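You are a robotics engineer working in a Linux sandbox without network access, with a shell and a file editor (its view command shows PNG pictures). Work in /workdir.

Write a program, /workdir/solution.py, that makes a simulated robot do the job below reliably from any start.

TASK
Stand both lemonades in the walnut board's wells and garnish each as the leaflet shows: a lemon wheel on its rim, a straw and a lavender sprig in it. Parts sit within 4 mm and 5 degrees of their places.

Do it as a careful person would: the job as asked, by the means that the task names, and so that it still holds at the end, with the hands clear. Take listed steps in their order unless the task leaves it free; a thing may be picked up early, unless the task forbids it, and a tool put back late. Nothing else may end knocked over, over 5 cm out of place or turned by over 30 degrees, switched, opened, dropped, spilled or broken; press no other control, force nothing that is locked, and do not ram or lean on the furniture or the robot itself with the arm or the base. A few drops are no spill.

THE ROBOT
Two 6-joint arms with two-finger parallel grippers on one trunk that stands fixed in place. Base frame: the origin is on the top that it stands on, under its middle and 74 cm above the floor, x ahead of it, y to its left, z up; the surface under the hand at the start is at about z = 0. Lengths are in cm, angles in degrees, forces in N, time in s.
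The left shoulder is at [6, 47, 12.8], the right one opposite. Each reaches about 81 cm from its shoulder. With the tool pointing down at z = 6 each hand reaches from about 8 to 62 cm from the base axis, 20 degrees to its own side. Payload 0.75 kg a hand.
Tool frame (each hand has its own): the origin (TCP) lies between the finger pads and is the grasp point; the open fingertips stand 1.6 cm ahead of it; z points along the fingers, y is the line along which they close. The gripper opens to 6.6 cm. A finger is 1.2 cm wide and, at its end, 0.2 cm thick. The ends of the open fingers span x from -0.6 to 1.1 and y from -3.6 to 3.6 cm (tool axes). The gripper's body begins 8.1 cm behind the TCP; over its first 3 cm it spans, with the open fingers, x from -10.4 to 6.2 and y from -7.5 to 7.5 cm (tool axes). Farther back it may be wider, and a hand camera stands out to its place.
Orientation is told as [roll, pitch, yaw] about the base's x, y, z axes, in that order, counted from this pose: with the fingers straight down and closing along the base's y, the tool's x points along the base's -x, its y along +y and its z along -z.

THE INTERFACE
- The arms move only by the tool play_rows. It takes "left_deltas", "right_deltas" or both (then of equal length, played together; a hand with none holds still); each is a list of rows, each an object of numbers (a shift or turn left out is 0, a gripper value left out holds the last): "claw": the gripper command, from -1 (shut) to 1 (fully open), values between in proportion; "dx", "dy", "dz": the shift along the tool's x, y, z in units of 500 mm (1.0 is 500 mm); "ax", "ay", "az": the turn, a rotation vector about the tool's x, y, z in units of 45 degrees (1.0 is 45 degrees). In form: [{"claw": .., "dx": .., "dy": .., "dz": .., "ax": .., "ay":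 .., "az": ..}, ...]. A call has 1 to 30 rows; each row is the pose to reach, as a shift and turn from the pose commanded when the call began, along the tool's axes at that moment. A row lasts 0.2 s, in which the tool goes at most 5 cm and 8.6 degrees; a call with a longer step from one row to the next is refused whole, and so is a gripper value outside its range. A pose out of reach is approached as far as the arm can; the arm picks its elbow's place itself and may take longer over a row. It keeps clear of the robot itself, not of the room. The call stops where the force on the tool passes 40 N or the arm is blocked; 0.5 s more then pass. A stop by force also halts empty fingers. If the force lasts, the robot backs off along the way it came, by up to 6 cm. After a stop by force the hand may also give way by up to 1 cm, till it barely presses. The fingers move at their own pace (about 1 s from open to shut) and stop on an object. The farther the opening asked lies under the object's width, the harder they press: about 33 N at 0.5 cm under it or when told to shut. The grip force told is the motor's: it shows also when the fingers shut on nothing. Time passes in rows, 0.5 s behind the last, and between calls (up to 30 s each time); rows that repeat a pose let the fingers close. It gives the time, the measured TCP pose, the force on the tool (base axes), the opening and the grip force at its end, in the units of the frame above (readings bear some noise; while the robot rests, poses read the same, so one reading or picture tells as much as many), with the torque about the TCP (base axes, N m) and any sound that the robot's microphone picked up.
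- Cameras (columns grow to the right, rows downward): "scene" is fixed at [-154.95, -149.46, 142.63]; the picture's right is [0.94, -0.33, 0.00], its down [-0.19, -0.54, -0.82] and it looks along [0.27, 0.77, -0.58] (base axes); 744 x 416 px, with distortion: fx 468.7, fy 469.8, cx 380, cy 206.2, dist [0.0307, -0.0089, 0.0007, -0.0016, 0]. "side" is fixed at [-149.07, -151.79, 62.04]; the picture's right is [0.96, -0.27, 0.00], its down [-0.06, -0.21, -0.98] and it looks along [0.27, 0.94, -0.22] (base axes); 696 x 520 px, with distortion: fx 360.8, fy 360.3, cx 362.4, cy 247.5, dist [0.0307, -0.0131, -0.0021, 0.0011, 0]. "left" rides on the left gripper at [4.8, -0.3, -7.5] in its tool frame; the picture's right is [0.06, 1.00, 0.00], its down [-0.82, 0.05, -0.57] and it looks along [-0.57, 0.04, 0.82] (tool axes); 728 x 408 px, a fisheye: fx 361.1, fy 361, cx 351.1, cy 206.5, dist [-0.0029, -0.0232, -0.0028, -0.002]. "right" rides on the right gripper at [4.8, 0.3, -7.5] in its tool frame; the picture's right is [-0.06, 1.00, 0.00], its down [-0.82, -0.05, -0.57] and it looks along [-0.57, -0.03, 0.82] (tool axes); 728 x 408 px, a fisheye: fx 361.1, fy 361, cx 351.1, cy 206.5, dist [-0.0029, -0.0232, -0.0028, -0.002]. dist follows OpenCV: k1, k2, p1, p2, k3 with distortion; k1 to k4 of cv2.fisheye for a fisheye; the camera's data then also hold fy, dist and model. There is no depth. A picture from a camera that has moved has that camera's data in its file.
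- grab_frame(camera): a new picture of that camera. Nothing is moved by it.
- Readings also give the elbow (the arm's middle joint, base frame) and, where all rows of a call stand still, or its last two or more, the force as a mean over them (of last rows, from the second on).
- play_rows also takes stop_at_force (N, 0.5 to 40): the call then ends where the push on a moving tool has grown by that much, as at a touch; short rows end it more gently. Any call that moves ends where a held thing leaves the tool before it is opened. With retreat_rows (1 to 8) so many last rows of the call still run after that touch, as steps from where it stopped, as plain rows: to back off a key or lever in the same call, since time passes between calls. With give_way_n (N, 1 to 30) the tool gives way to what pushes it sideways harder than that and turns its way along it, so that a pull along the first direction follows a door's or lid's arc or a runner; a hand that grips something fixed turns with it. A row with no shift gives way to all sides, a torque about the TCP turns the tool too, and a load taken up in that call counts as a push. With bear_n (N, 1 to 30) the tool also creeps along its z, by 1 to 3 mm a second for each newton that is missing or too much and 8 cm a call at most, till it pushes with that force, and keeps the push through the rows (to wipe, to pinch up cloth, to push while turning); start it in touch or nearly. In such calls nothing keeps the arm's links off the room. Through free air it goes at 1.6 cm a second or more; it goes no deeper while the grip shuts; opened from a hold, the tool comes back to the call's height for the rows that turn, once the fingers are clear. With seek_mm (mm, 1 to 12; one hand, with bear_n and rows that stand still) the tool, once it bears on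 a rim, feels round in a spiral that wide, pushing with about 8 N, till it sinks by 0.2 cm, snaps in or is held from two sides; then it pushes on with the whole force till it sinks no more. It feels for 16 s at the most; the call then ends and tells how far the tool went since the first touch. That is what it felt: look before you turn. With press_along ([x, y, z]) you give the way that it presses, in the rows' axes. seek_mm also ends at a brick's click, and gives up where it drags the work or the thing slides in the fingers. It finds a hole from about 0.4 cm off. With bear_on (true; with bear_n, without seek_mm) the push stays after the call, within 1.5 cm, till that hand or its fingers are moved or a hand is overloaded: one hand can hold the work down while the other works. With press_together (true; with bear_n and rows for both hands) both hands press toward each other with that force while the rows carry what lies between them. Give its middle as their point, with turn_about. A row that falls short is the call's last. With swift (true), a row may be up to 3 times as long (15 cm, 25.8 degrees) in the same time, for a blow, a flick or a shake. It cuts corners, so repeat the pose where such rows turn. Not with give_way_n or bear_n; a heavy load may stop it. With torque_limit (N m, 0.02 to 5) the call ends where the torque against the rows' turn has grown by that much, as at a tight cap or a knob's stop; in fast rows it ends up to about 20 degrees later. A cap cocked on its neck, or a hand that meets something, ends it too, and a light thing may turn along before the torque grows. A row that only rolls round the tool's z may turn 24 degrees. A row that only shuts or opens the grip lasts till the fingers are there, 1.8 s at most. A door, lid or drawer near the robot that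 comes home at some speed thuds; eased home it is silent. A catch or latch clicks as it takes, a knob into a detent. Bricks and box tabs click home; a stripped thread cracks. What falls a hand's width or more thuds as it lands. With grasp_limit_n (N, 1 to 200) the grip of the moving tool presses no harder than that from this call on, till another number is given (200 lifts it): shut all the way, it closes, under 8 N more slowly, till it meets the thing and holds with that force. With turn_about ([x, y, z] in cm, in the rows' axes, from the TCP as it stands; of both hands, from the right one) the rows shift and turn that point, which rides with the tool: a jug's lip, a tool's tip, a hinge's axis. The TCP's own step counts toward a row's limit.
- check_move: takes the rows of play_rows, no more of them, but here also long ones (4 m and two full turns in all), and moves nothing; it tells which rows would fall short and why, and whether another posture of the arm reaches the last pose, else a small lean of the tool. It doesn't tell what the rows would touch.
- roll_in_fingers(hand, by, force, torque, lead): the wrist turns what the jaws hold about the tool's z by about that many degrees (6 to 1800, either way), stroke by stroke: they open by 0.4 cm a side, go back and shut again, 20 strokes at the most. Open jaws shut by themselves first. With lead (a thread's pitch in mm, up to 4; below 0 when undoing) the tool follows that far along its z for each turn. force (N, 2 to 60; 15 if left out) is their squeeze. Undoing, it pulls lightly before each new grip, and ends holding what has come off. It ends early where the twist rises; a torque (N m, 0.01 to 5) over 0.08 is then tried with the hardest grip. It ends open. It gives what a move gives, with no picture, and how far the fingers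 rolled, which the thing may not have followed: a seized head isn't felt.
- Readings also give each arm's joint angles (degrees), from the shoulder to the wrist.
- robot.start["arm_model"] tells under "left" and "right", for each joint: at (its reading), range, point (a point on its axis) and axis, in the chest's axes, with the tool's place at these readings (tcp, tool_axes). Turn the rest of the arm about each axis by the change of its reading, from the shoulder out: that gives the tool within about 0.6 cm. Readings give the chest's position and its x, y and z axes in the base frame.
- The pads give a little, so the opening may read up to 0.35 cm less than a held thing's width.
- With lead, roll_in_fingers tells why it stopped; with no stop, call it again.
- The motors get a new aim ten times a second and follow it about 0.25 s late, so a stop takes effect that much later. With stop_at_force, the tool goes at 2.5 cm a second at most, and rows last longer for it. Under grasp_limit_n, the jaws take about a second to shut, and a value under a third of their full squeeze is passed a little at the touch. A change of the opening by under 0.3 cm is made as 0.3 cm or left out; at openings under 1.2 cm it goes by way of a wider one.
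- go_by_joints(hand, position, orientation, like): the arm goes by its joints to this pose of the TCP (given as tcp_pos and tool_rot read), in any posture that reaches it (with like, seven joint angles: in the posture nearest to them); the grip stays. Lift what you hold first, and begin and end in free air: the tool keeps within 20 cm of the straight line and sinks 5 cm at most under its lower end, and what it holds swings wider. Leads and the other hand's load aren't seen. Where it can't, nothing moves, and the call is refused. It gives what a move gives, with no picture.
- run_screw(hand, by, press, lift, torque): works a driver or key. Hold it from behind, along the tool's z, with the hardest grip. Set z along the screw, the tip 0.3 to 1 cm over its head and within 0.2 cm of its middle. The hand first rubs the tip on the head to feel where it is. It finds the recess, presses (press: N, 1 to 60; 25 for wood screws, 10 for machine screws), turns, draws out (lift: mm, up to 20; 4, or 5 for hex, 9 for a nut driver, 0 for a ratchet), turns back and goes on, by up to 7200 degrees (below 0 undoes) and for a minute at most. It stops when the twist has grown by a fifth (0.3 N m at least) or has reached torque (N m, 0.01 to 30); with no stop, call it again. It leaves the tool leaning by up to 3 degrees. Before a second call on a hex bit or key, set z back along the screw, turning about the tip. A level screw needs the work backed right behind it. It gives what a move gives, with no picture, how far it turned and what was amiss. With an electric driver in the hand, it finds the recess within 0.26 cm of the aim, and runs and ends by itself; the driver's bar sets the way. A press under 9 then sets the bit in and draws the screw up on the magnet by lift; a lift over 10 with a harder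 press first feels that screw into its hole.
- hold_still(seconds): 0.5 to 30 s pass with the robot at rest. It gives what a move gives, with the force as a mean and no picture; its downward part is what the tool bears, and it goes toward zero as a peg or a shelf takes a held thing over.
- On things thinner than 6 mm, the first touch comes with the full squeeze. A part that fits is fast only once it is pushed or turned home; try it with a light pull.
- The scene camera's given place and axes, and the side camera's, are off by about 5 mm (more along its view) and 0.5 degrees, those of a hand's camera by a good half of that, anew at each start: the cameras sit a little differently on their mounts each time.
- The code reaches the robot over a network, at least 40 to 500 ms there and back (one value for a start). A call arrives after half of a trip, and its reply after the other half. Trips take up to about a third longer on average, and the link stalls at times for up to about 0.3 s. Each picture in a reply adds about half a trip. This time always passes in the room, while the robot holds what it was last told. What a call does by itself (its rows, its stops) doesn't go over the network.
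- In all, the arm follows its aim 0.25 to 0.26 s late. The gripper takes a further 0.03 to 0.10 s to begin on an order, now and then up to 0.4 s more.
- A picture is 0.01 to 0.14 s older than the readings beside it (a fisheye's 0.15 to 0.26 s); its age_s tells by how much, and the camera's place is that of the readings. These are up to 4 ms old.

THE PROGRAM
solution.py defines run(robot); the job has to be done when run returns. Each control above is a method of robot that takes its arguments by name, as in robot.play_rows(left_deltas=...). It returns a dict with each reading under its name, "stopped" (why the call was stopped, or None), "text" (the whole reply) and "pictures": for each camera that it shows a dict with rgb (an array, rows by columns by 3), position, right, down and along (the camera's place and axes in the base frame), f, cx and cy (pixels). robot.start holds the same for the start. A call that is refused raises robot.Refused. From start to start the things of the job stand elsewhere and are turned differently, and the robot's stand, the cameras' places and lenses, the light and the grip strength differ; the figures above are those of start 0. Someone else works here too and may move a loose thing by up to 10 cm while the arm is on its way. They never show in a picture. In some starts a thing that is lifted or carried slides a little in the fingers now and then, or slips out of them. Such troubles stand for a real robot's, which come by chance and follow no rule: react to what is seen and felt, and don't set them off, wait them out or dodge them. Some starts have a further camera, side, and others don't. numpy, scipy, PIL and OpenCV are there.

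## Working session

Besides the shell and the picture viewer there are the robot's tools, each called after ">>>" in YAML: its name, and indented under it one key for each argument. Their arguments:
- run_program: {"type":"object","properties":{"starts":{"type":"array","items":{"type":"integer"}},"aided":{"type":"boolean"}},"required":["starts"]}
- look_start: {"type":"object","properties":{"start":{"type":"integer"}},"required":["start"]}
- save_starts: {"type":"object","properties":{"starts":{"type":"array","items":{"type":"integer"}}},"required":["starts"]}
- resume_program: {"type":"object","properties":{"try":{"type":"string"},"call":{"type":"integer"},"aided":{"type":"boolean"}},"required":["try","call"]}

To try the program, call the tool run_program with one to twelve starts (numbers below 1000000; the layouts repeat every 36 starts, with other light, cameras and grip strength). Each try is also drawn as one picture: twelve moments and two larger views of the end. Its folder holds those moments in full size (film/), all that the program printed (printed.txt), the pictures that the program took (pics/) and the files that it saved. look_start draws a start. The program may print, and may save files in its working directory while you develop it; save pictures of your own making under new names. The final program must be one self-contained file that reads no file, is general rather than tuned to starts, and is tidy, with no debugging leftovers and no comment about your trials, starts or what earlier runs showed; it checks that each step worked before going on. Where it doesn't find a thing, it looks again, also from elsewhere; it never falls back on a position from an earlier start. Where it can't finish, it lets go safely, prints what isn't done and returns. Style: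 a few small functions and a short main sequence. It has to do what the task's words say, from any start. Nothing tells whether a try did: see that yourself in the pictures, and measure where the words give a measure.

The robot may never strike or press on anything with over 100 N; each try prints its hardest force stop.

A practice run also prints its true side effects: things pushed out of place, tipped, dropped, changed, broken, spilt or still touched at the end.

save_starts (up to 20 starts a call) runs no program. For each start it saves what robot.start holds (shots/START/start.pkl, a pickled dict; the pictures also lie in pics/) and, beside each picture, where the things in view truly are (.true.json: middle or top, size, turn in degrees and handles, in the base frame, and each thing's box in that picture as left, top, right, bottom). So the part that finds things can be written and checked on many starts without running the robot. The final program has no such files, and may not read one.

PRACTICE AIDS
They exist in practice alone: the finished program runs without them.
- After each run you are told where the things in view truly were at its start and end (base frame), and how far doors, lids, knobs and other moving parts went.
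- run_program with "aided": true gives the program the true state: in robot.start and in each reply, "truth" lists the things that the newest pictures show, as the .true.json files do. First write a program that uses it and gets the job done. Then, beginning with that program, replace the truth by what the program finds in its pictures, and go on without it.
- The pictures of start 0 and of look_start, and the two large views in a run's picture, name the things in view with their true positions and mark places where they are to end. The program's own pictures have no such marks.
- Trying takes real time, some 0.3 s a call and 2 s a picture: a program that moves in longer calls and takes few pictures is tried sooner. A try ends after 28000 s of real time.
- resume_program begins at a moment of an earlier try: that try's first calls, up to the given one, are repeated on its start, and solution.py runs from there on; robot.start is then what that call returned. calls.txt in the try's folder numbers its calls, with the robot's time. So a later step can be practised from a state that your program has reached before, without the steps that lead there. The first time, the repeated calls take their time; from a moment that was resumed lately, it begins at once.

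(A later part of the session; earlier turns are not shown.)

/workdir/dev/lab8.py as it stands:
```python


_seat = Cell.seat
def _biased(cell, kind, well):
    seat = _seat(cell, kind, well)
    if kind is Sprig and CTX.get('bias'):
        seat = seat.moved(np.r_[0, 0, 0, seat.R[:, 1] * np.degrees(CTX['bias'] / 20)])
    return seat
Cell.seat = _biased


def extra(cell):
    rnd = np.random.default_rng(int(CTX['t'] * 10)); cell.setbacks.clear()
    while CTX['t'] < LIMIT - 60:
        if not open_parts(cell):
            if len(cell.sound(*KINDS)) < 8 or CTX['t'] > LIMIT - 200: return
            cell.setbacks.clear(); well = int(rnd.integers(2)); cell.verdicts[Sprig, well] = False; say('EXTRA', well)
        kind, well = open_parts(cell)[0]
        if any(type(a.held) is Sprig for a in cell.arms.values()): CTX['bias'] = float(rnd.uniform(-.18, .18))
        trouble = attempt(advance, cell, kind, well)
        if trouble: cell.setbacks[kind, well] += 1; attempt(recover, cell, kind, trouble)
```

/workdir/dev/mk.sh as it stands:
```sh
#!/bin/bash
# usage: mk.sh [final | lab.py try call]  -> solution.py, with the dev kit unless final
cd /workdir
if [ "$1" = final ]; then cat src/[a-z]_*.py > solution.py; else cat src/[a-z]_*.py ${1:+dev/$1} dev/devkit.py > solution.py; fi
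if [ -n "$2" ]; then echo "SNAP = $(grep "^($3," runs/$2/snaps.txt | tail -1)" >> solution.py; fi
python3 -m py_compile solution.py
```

```bash
cd /workdir; cat src/d_arm.py; cat dev/devkit.py
```

```text
# ---------------------------------------------------------------- arms

# The hand as balls [x, y, z, radius] in tool axes; the fingers' y is counted from the pad.
FINGER_BALLS = np.array([[0.3, 0.1, 1.1, 0.55], [0.3, 0.4, 0.1, 0.75], [0.2, 0.9, -1.2, 1.0], [0.8, 1.4, -2.7, 1.2],
                         [-0.9, 1.4, -2.7, 1.2], [1.0, 1.6, -4.6, 1.4], [-1.5, 1.6, -4.6, 1.4], [0.6, 2.0, -6.8, 1.8],
                         [-1.5, 2.0, -6.8, 1.8]])
BODY_BALLS = np.array([[-0.4, y, -10.6, 3.0] for y in (-5.2, -1.8, 1.8, 5.2)] + [
    [5.0, 0, -8.3, 1.6], [-8.0, 0, -10.6, 3.0], [-4.5, 0, -11.5, 2.6], [0, 0, -14.5, 4.0], [0, 0, -20, 3.6]])
# Prior spreads of an arm's calibration: six joint offsets, a shift, and a turn of the camera.
CALIBRATION_SPREAD = np.array([1.5, 1.2, 1.2, 3.5, 1.8, 3.5, 0.35, 0.35, 0.25, 0.2, 0.2, 0.2])


class Arm:
    """One arm: where it truly is, what its camera sees, and how to move it against its joints' friction."""

    def __init__(self, robot, hand):
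        self.robot, self.hand = robot, hand
        self.calibration, self.slack = np.zeros(12), np.zeros(6)
        self.held = None  # in tool axes
        self.origin = None  # the poses after and before lifting it
        self.read(robot.start)
        p, R = forward(hand, self.q)[:2]
        self.picture = robot.start["pictures"][hand]
        axes = Rotation.from_matrix(np.array([self.picture[name] for name in ("right", "down", "along")], float).T)
        self.given_mount = self.mount = R.T @ (self.picture["position"] - p), R.T @ axes.as_matrix()

    def call(self, control, **arguments):
        try:
            return getattr(self.robot, control)(**arguments)
        except self.robot.Refused as refusal:
            raise Trouble(f"the {self.hand} arm refuses: {refusal}") from refusal

    def read(self, reply):
        R = Rotation.from_euler("xyz", reply[self.hand + "_tool_rot"], degrees=True).as_matrix() @ DOWN
        self.q = inverse(self.hand, np.array(reply[self.hand + "_tcp_pos"], float), R)
        self.gap, self.reply = reply[self.hand + "_finger_gap"], reply

    def true_tool(self, q, calibration=None):
        calibration = self.calibration if calibration is None else calibration
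        p, R = forward(self.hand, q + calibration[:6])[:2]
        return p + calibration[6:9], R

    def true_mount(self, calibration=None):
        D = turn((self.calibration if calibration is None else calibration)[9:])
        return 1.6 * Z + D @ (self.mount[0] - 1.6 * Z), D @ self.mount[1]

    @property
    def tool(self):
        return self.true_tool(self.q)

    @property
    def pose(self):
        return pose_of(self.hand, *self.tool)

    @property
    def homeward(self):
        return unit((shoulder(self.hand) - self.tool[0]) * [1, 1, 0])

    @property
    def upright_pitch(self):
        """The pitch at which the held thing is upright."""
        return np.degrees(np.arctan2(-self.held.R[0, 2], -self.held.R[2, 2]))

    def joints(self, poses):
        """The readings at which the tool truly has these poses."""
        return inverse(self.hand, poses[..., :3] - self.calibration[6:9], axes_of(poses)) - self.calibration[:6]

    def view_of(self, picture, q, gap):
        view = View(picture, self.true_tool(q), self.true_mount(), gap)
        view.q = q
        return view

    def look(self):
        self.read(self.call("hold_still", seconds=0.5))
        self.check_hold()
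        return self.view_of(self.call("grab_frame", camera=self.hand)["pictures"][self.hand], self.q, self.gap)

    def check_hold(self):
        if self.held and (self.gap < self.held.GAPS[0] or "left the tool" in (self.reply["stopped"] or "")):
            thing, self.held = self.held.carried(*self.tool), None
            raise Slipped(self, thing)

    def balls(self, poses, opened=0):
        """Centres and radii of balls that fill the arm, the hand and its load (or the hand opened so wide) at some poses."""
        load, sizes = self.held.balls() if self.held and not opened else (np.zeros((0, 3)), [])
        local = np.vstack([finger_points(FINGER_BALLS[:, :3], opened or self.gap), BODY_BALLS[:, :3], load])
        hand = poses[..., None, :3] + local @ np.swapaxes(axes_of(poses), -1, -2)
        elbow, wrist = forward(self.hand, self.joints(poses))[2:]
        links = [shoulder(self.hand) + t * (elbow - shoulder(self.hand)) for t in (0.8, 1)]
        links += [elbow + t * (wrist - elbow) for t in (0.2, 0.4, 0.6, 0.8)]
        radii = np.r_[np.tile(FINGER_BALLS[:, 3], 2), BODY_BALLS[:, 3], sizes, [3.2] * 6]
        return np.concatenate([hand, np.stack(links, -2)], -2), radii

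    def rows(self, poses):
        """The rows through some poses. Each joint is led by its sag and its friction's dead band, and eased at the end."""
        slack, last, aims = self.slack, self.q, [self.q + FRICTION * self.slack]
        for q in self.joints(poses):
            slack, last = np.clip(slack + (q - last) / 0.05, -1, 1), q
            aims.append(q + FRICTION * slack)
        aims = np.array(aims + [aims[-1], last])
        elbow, wrist = forward(self.hand, aims)[2:]
        aims[:, 1] -= 0.02 * np.linalg.norm((wrist - shoulder(self.hand))[:, :2], axis=1)
        aims[:, 2] -= 0.017 * np.linalg.norm((wrist - elbow)[:, :2], axis=1)
        p, R = forward(self.hand, aims)[:2]
        rows = np.c_[(p[1:] - p[0]) @ R[0] / 50, turned_by(R[0].T @ R[1:]) / 45]
        return {self.hand + "_deltas": [dict(zip(("dx", "dy", "dz", "ax", "ay", "az"), row)) for row in rows.tolist()]}

    def can_follow(self, corners):
        """Whether the robot keeps clear of itself on a way."""
        poses = polyline([self.pose, *corners], 1, 2)
        poses = poses[np.unique(np.linspace(1, len(poses) - 1, 28).astype(int))]
        return "meet the robot" not in self.call("check_move", **self.rows(poses))["text"]

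    def play(self, poses):
        self.read(self.call("play_rows", **self.rows(poses)))
        self.slack = np.clip(0.4 * (self.joints(poses[-1]) - self.q) / FRICTION, -1, 1)
        self.check_hold()
        if self.reply["stopped"]:
            raise Trouble(f"the {self.hand} arm was stopped: {self.reply['stopped']}")
        if np.linalg.norm(self.tool[0] - poses[-1, :3]) > (0.5 if "out of reach" in self.reply["text"] else 1.8):
            raise Trouble(f"the {self.hand} arm falls short of its aim")

    def move(self, *corners, step=2.5):
        """Go straight from corner to corner."""
        poses = polyline([self.pose, *corners], step, 2 * step)[1:]
        for part in np.array_split(poses, int(np.ceil(len(poses) / 27))):
            self.play(part)

    def settle(self, goal, within=0.1, tries=6, step=1.0):
        """Move to a pose and correct till the readings agree with it."""
        for _ in range(tries):
            self.move(goal, step=step)
            p, R = self.tool
            miss = turned_by(R @ axes_of(goal).T)
            if np.all(np.abs(p - goal[:3]) < within) and np.hypot(*miss[:2]) < 0.5 and abs(miss[2]) < 0.8:
                return

    def grip(self, *gaps, force=None):
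        """Bring the fingers to one opening after another."""
        limit = {"grasp_limit_n": force} if force else {}
        rows = [{"claw": float(np.clip(2 * gap / OPEN - 1, -1, 1))} for gap in gaps for _ in range(4)]
        self.read(self.call("play_rows", **{self.hand + "_deltas": rows}, **limit))


def polyline(corners, step, turn_step):
    """Poses along straight lines between corners, evenly spaced."""
    poses = [corners[0]]
    for a, b in zip(corners, corners[1:]):
        n = max(np.linalg.norm((b - a)[:3]) / step, turning(a, b) / turn_step, 1)
        poses += list(np.linspace(a, b, int(np.ceil(n)) + 1)[1:])
    return np.array(poses)


def turning(a, b):
    """An upper bound on the angle through which the tool turns from pose a to pose b."""
    yaw, pitch, tilt = np.moveaxis(np.abs(b - a)[..., 3:], -1, 0)
    lean = np.sin(np.radians(np.maximum(np.abs(a[..., 4]), np.abs(b[..., 4]))))
    return np.sqrt(yaw ** 2 + pitch ** 2 + tilt ** 2 + 2 * yaw * tilt * lean)


def fit_mount(arm, views):
    """Find where the camera sits on the hand, from the open fingers' edges in the mean of some pictures."""
    picture = dict(views[0].picture, rgb=np.mean([view.picture["rgb"] for view in views], 0))
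    view = View(picture, (np.zeros(3), np.eye(3)), arm.given_mount, OPEN)
    view.free[:] = 1
    fit = measure([view], [Fingers(np.zeros(3), np.eye(3))], [spread(0.25, 0.3), FIXED], (0.6, 0.3, 0.15, 0.07, 0.04))
    if fit.hits.sum() > 0.6 * fit.shown.sum():
        arm.mount = fit.views[0].p, fit.views[0].R


def sight_board(view, guesses):
    """Measure a view's camera against the board; None if the board is near none of the guesses.

    Gives the guess, and a function that tells how badly a camera pose and a board go with the picture.
    """
    fits = [measure([view], [guess], [spread(2, 3), FIXED], (2, 1.2, 0.6, 0.3, 0.2)) for guess in guesses]
    fit = max(fits, key=lambda fit: fit.hits.sum() ** 2 / (fit.shown.sum() + 1), default=None)
    if not fit or fit.hits.sum() < max(70, 0.6 * fit.shown.sum()):
        return None
    seen, guess = fit.views[0], fit.things[0]
    eye, axes, lever = seen.p, seen.R, seen.tool[0] - seen.p
    whiten = np.linalg.inv(np.linalg.cholesky(fit.covariance[:6, :6] + np.diag(spread(0.1, 0.2) ** 2)))

    def misfit(p, R, board):
        D = guess.R @ board.R.T @ R @ axes.T
        return whiten @ np.r_[guess.place(board.local(p)) - eye + D @ lever - lever, turned_by(D)]

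    return guess, misfit


def calibrate(arms, sightings, board):
    """Fit both arms' calibrations and the board's pose to all sightings (arm, readings, misfit) of the board."""
    def board_at(x):
        return board.moved(np.r_[x[:2], 0, 0, 0, x[2]])

    def misfits(x):
        rows = [x[3:] / np.tile(CALIBRATION_SPREAD, len(arms))]
        for arm, q, misfit in sightings:
            calibration = x[3:].reshape(-1, 12)[arms.index(arm)]
            (p, R), (eye, axes) = arm.true_tool(q, calibration), arm.true_mount(calibration)
            row = misfit(p + R @ eye, R @ axes, board_at(x))
            rows.append(row / (1 + row @ row / 40) ** 0.25)
        return np.concatenate(rows)

    x = least_squares(misfits, np.concatenate([np.zeros(3)] + [arm.calibration for arm in arms]), max_nfev=12).x
    for arm, calibration in zip(arms, x[3:].reshape(-1, 12)):
        arm.calibration = calibration
    return board_at(x)


# ======== development only
import pickle, time, traceback, io, builtins
np.set_printoptions(precision=2, suppress=True, linewidth=200)
OUT, REC, PICS, CTX, LIMIT = [], [], [], {'t': 0}, 2300
KEY = {'walnut': 'Board', 'slim': 'Glass', 'slit': 'Wheel', 'copper': 'Straw', 'cut': 'Sprig', 'white': 'vase', 'bamboo': 'holder', 'steel': 'dish'}
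MID = dict(Board=.85, Glass=7.5, Wheel=0, Straw=10, Sprig=11.5)
def say(*a):
    s = io.StringIO(); builtins.print(*a, file=s); OUT.append('%4d %5.0f p%-3d ' % (CTX.get('n', 0), CTX.get('t', 0), len(PICS)) + s.getvalue().rstrip())
    open('out.txt', 'a').write(OUT[-1] + '\n')
def print(*a):
    say('**', *a)
class Spy:
    def __init__(s, robot): s.robot, s.start, s.Refused = robot, robot.start, robot.Refused
    def __getattr__(s, name):
        def call(**kw):
            r = getattr(s.robot, name)(**kw); CTX['n'] = CTX.get('n', 0) + 1
            if 'time_s' in r: CTX['t'] = r['time_s']
            if CTX['t'] > LIMIT: raise RuntimeError('time cap')
            if name == 'grab_frame':
                pic = r['pictures'][kw['camera']]; pic['k'], pic['hand'] = len(PICS), kw['camera']
                PICS.append(dict({k: v for k, v in pic.items() if k != 'rgb'}, truth=r.get('truth'), call=CTX['n']))
                for t in r.get('truth') or []:
                    if 'board' in t['name']: CTX['board'] = t
            odd = {k: v for k, v in r.items() if v and ('reach' in k or 'sound' in k or 'short' in k or k == 'stopped' or 'heard' in k or 'micro' in k)}
            if odd and (name != 'check_move' or 'meet the' in r['text']): say('!!', name, str(list(odd.values()))[-130:] if name != 'check_move' else '')
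            return r
        return call
def gauge():
    b, t = CTX['cell'].board, CTX.get('board')
    if b is None or t is None: return None
    a = wrap(bearing(b.R[:, 0]) - t['yaw'], 0, 180); R = about(Z, a)
    return a, R, np.r_[b.p[:2], 0] - R @ np.r_[t['centre'][:2], 0]
def vs_truth(thing, views, g=None):
    name = type(thing).__name__; m = thing.place(MID[name] * Z); g = g or gauge()
    tilt = angle_between(thing.R[:, 2], Z)
    T = [t for v in sorted(views, key=lambda v: -v.picture.get('k', -1))[:3] for t in (PICS[v.picture['k']]['truth'] or []) if KEY.get(t['name'].split()[0]) == name]
    s = f'{name} at {m} tilt {tilt:.2f}' + (' yaw %.1f' % wrap(bearing(thing.R[:, 0]), 90, 180) if name == 'Wheel' else '')
    if not T or not g: return s
    t = min(T, key=lambda t: np.linalg.norm(g[1] @ t['centre'] + g[2] - m).round(0))
    return s + f" | err {m - g[1] @ t['centre'] - g[2]} true tilt {t['tilt']}" + (' yawerr %.1f' % wrap(bearing(thing.R[:, 0]) - t['yaw'] - g[0], 0, 180) if name == 'Wheel' else '')
def _vd(v): return dict(k=v.picture.get('k'), tool=v.tool, p=v.p, R=v.R, gap=v.gap)
def _td(t): return type(t).__name__, t.p, t.R
_measure = measure
def measure(views, things, spreads, *a):
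    fit = _measure(views, things, spreads, *a); CTX['fit'] = fit
    if CTX.get('tag'):
        CTX['last'] = dict(tag=CTX['tag'], call=CTX.get('n'), views=[_vd(v) for v in views], things=[_td(t) for t in things], spreads=spreads, reaches=a, gauge=gauge(), out=[_td(t) for t in fit.things])
    return fit
def _spied(name, f, before=None, after=None):
    def g(*a, **k):
        old = CTX.get('tag'); CTX['tag'] = name
        if before: before(*a, **k)
        r = None
        try:
            r = f(*a, **k); return r
        finally:
            if after: after(r, *a, **k)
            CTX['tag'] = old
    return g
def _report(name):
    def after(r, *a, **k):
        fit = CTX['fit']; REC.append(CTX['last']); n = len(fit.views)
        sd = np.sqrt(np.diag(fit.covariance))[6 * n:6 * n + 6]
        say(f'  {name} #{len(REC) - 1}', vs_truth(fit.things[0], fit.views), '| q', ' '.join('/'.join('%d:%d' % x for x in zip(h, s)) for h, s in zip(fit.hits.T, fit.shown.T)), 'sd %.2f %.2f' % (sd[:3].max(), sd[3:5].max()))
    return after
def _state(a): return f"{a.hand} {a.pose} F {a.reply[a.hand + '_ft_force']} gap {a.gap}"
def _stock(r, cell, *a, **k):
    for t in cell.stock:
        say('  stock', vs_truth(t, [SimpleNamespace(picture=p) for p in PICS if any(KEY.get(x['name'].split()[0]) == type(t).__name__ for x in p['truth'] or [])][-3:]))
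    CTX['ready'] = dict(call=CTX.get('n'), board=_td(cell.board), stock=[_td(t) for t in cell.stock], cal={h: (a.calibration, a.mount, a.given_mount) for h, a in cell.arms.items()})
sight = _spied('sight', sight, after=_report('sight'))
compare = _spied('compare', compare, after=_report('compare'))
get_ready = _spied('ready', get_ready, after=_stock)
advance = _spied("advance", advance, before=lambda cell, kind, well: (snap(cell), say("ADVANCE", kind.__name__, well, {k.__name__[:3] + str(w): int(v) for (k, w), v in cell.verdicts.items() if not v})))
for _n in ('pick', 'place', 'put_back', 'inspect', 'search', 'find_board', 'survey', 'recover'):
    globals()[_n] = _spied(_n, globals()[_n], before=lambda *a, _n=_n, **k: say(' ' + _n.upper()))
def _plumb(r, cell, views, stick):
    fit = CTX['fit']; REC.append(dict(CTX['last'], raw=[_vd(v) for v in views], own=[_vd(v.companion) for v in views], stick=_td(stick), board=_td(cell.board), lags=[v.lag for v in views])); sd = np.sqrt(np.diag(fit.covariance))[6 * len(fit.views) + 2:][:3]
    say(f'  plumb #{len(REC) - 1}', vs_truth(r, views) if r else '', 'coarse', np.degrees(stick.R[:2, 2]), 'fine', np.degrees(fit.things[0].R[:2, 2]), 'sd', sd, 'q', '/'.join('%d:%d' % x for x in zip(fit.hits[:, 0], fit.shown[:, 0])), fit.hits[:, 1:].T.tolist())
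plumb = _spied('plumb', plumb, after=_plumb)
slide = _spied('slide', slide, after=lambda r, held, a, b: (r is None or abs(r) > .02) and say('  slide', r, 'pics', a.picture['k'], b.picture['k']))
in_place = _spied('in_place', in_place, after=lambda r, cell, t, w: say('  in_place', type(t).__name__, w, 'YES' if r else 'NO', (t.place(t.marks().mean(0)) - cell.seat(type(t), w).place(t.marks().mean(0))) @ cell.board.R))
def _truth_of(t, k):
    T = [x for x in PICS[k]['truth'] or [] if KEY.get(x['name'].split()[0]) == type(t).__name__]; g = gauge()
    if not T or not g: return ''
    m = t.place(MID[type(t).__name__] * Z); x = min(T, key=lambda x: np.linalg.norm(g[1] @ x['centre'] + g[2] - m))
    return f"believed-true {m - g[1] @ x['centre'] - g[2]} true z {x['centre'][2]} tilt {x['tilt']}"
def _release(cell, arm):
    t = arm.held.carried(*arm.tool); REC.append(dict(tag='release', views=[], thing=_td(t), k=len(PICS) - 1, q=arm.q, tool=arm.tool, hand=arm.hand, call=CTX['n'], placed={(k.__name__, w): _td(x) for (k, w), x in cell.placed.items()}, gap=arm.gap, N=arm.reply[arm.hand + '_gripper_force'], bias=CTX.get('bias')))
    say('  RELEASE', type(t).__name__, arm.hand, 'lean', np.degrees(t.R[:2, 2]), _truth_of(t, -1))
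risk_of = _spied('risk', risk_of, after=lambda r, *a: CTX.setdefault('risks', []).append(round(float(r), 1)))
stand_in = _spied('stand_in', stand_in, before=lambda *a: CTX.update(risks=[]), after=lambda *a: say('  risks', CTX['risks']))
let_go = _spied('let_go', let_go, before=_release)
_grip = Arm.grip
def _spy_grip(s, *gaps, **k):
    _grip(s, *gaps, **k)
    if gaps[0] == 0 or len(gaps) > 1: say('  grip', gaps[-1], _state(s), 'N', s.reply[s.hand + '_gripper_force'])
Arm.grip = _spy_grip
_settle = Arm.settle
def _spy_settle(s, goal, *a, **k):
    n = CTX['n']; r = _settle(s, goal, *a, **k); p, R = s.tool
    say('   settle', CTX['n'] - n, p - goal[:3], turned_by(R @ axes_of(goal).T), 'F', s.reply[s.hand + '_ft_force']); return r
Arm.settle = _spy_settle
_Cell_init = Cell.__init__
def _spy_init(s, robot): _Cell_init(s, robot); CTX['cell'] = s
Cell.__init__ = _spy_init
_run = run
if "lab" in globals(): _run = lambda robot: lab(restore(robot))
def run(robot):
    t0 = time.time(); c0 = time.process_time()
    try:
        _run(Spy(robot)); say('JOB END')
        if 'extra' in globals(): extra(CTX['cell'])
    except Exception: say(traceback.format_exc()); builtins.print('CRASH', OUT[-1][-400:])
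    say('real %.0f s cpu %.0f' % (time.time() - t0, time.process_time() - c0))
    pickle.dump(dict(rec=REC, pics=PICS, ready=CTX.get('ready')), open('rec.pkl', 'wb'))
def _snap(cell):
    L = lambda t: (type(t).__name__, t.p.tolist(), t.R.tolist())
    return dict(board=L(cell.board), stock=[L(t) for t in cell.stock], stands=[s.tolist() for s in cell.stands], placed={(k.__name__, w): L(t) for (k, w), t in cell.placed.items()},
                arms={h: (a.calibration.tolist(), [m.tolist() for m in a.mount], [m.tolist() for m in a.given_mount], a.slack.tolist(), a.held and L(a.held), a.origin and [o.tolist() for o in a.origin]) for h, a in cell.arms.items()},
                verdicts={(k.__name__, w): bool(v) for (k, w), v in cell.verdicts.items()}, setbacks={(k.__name__, w): v for (k, w), v in cell.setbacks.items()}, tboard=CTX.get('board'))
def snap(cell): open('snaps.txt', 'a').write(repr((CTX.get('n', 0), _snap(cell))) + '\n')
def restore(robot):
    T = lambda d: globals()[d[0]](np.array(d[1]), np.array(d[2]))
    CTX['n'], s = SNAP if 'SNAP' in globals() else SNAPS[min(SNAPS, key=lambda t: abs(t - robot.start['time_s']))]
    robot.start = dict(robot.start, pictures={h: robot.grab_frame(camera=h)['pictures'][h] for h in SIDE})
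    cell = Cell(robot); cell.board = T(s['board']); cell.stock = [T(t) for t in s['stock']]; cell.stands = [np.array(x) for x in s['stands']]
    cell.placed = {(globals()[k], w): T(t) for (k, w), t in s['placed'].items()}; CTX['board'] = s['tboard']
    cell.verdicts = {(globals()[k], w): v for (k, w), v in s['verdicts'].items()}; cell.setbacks.update({(globals()[k], w): v for (k, w), v in s['setbacks'].items()})
    for h, a in cell.arms.items():
        c, m, g, sl, held, o = s['arms'][h]; a.origin = o and tuple(map(np.array, o)); a.calibration, a.mount, a.given_mount, a.slack, a.held = np.array(c), tuple(map(np.array, m)), tuple(map(np.array, g)), np.array(sl), held and T(held)
    CTX['ready'] = dict(call=CTX['n'], board=_td(cell.board), stock=[], cal={h: (a.calibration, a.mount, a.given_mount) for h, a in cell.arms.items()})
    return cell
def true_one(name, near):
    g = gauge(); T = [t for t in PICS[-1]['truth'] if KEY.get(t['name'].split()[0]) == name]
    t = min(T, key=lambda t: np.linalg.norm(g[1] @ t['centre'] + g[2] - near)); return dict(t, at=g[1] @ t['centre'] + g[2])
def scan(arm, pivot, probes=13):
    """The held stick's true direction in tool axes, from where the true tilt's rounding flips."""
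    thing = arm.held.carried(*arm.tool); name = type(thing).__name__; foot = thing.place(pivot * Z); R0 = swing(thing.R[:, 2], Z) @ thing.R
    G = grid((-1.5, -1.5), (1.5, 1.5), .02).reshape(-1, 2); post = np.exp(-dot(G, G) / 2); D = turn(np.c_[-G[:, 1], G[:, 0], 0 * G[:, 0]]) @ Z
    Rt = R0 @ arm.held.R.T; D = D @ Rt
    for _ in range(probes):
        mean = post @ G / post.sum(); C = (G - mean).T * post @ (G - mean) / post.sum(); u = np.linalg.eigh(C)[1][:, 1] * RANDOM.choice([-1, 1])
        lean = -mean + .5 * u; R = turn(np.r_[-lean[1], lean[0], 0]) @ R0
        arm.settle(hand_pose(arm, arm.held, foot + (thing.GRIP - pivot) * R[:, 2], R), .2, .12, 3, .3); arm.look()
        t = true_one(name, thing.place(11 * Z))['tilt']; tilt = angle_between(D @ arm.tool[1].T, Z)
        post = post * (.002 + 1 / (1 + np.exp(np.clip((np.abs(tilt - t) - .5) / .015, -50, 50))))
    mean = post @ G / post.sum(); say('SCAN: true lean when taken for upright', mean, 'sd', np.sqrt(post @ (G - mean) ** 2 / post.sum()))
    d = unit(post @ D); REC.append(dict(tag='scan', d=d, k=len(PICS), views=[])); return d
```

```bash
cd /workdir; dev/mk.sh lab8.py; wc solution.py
```

```text
 1786 11703 90320 solution.py
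```

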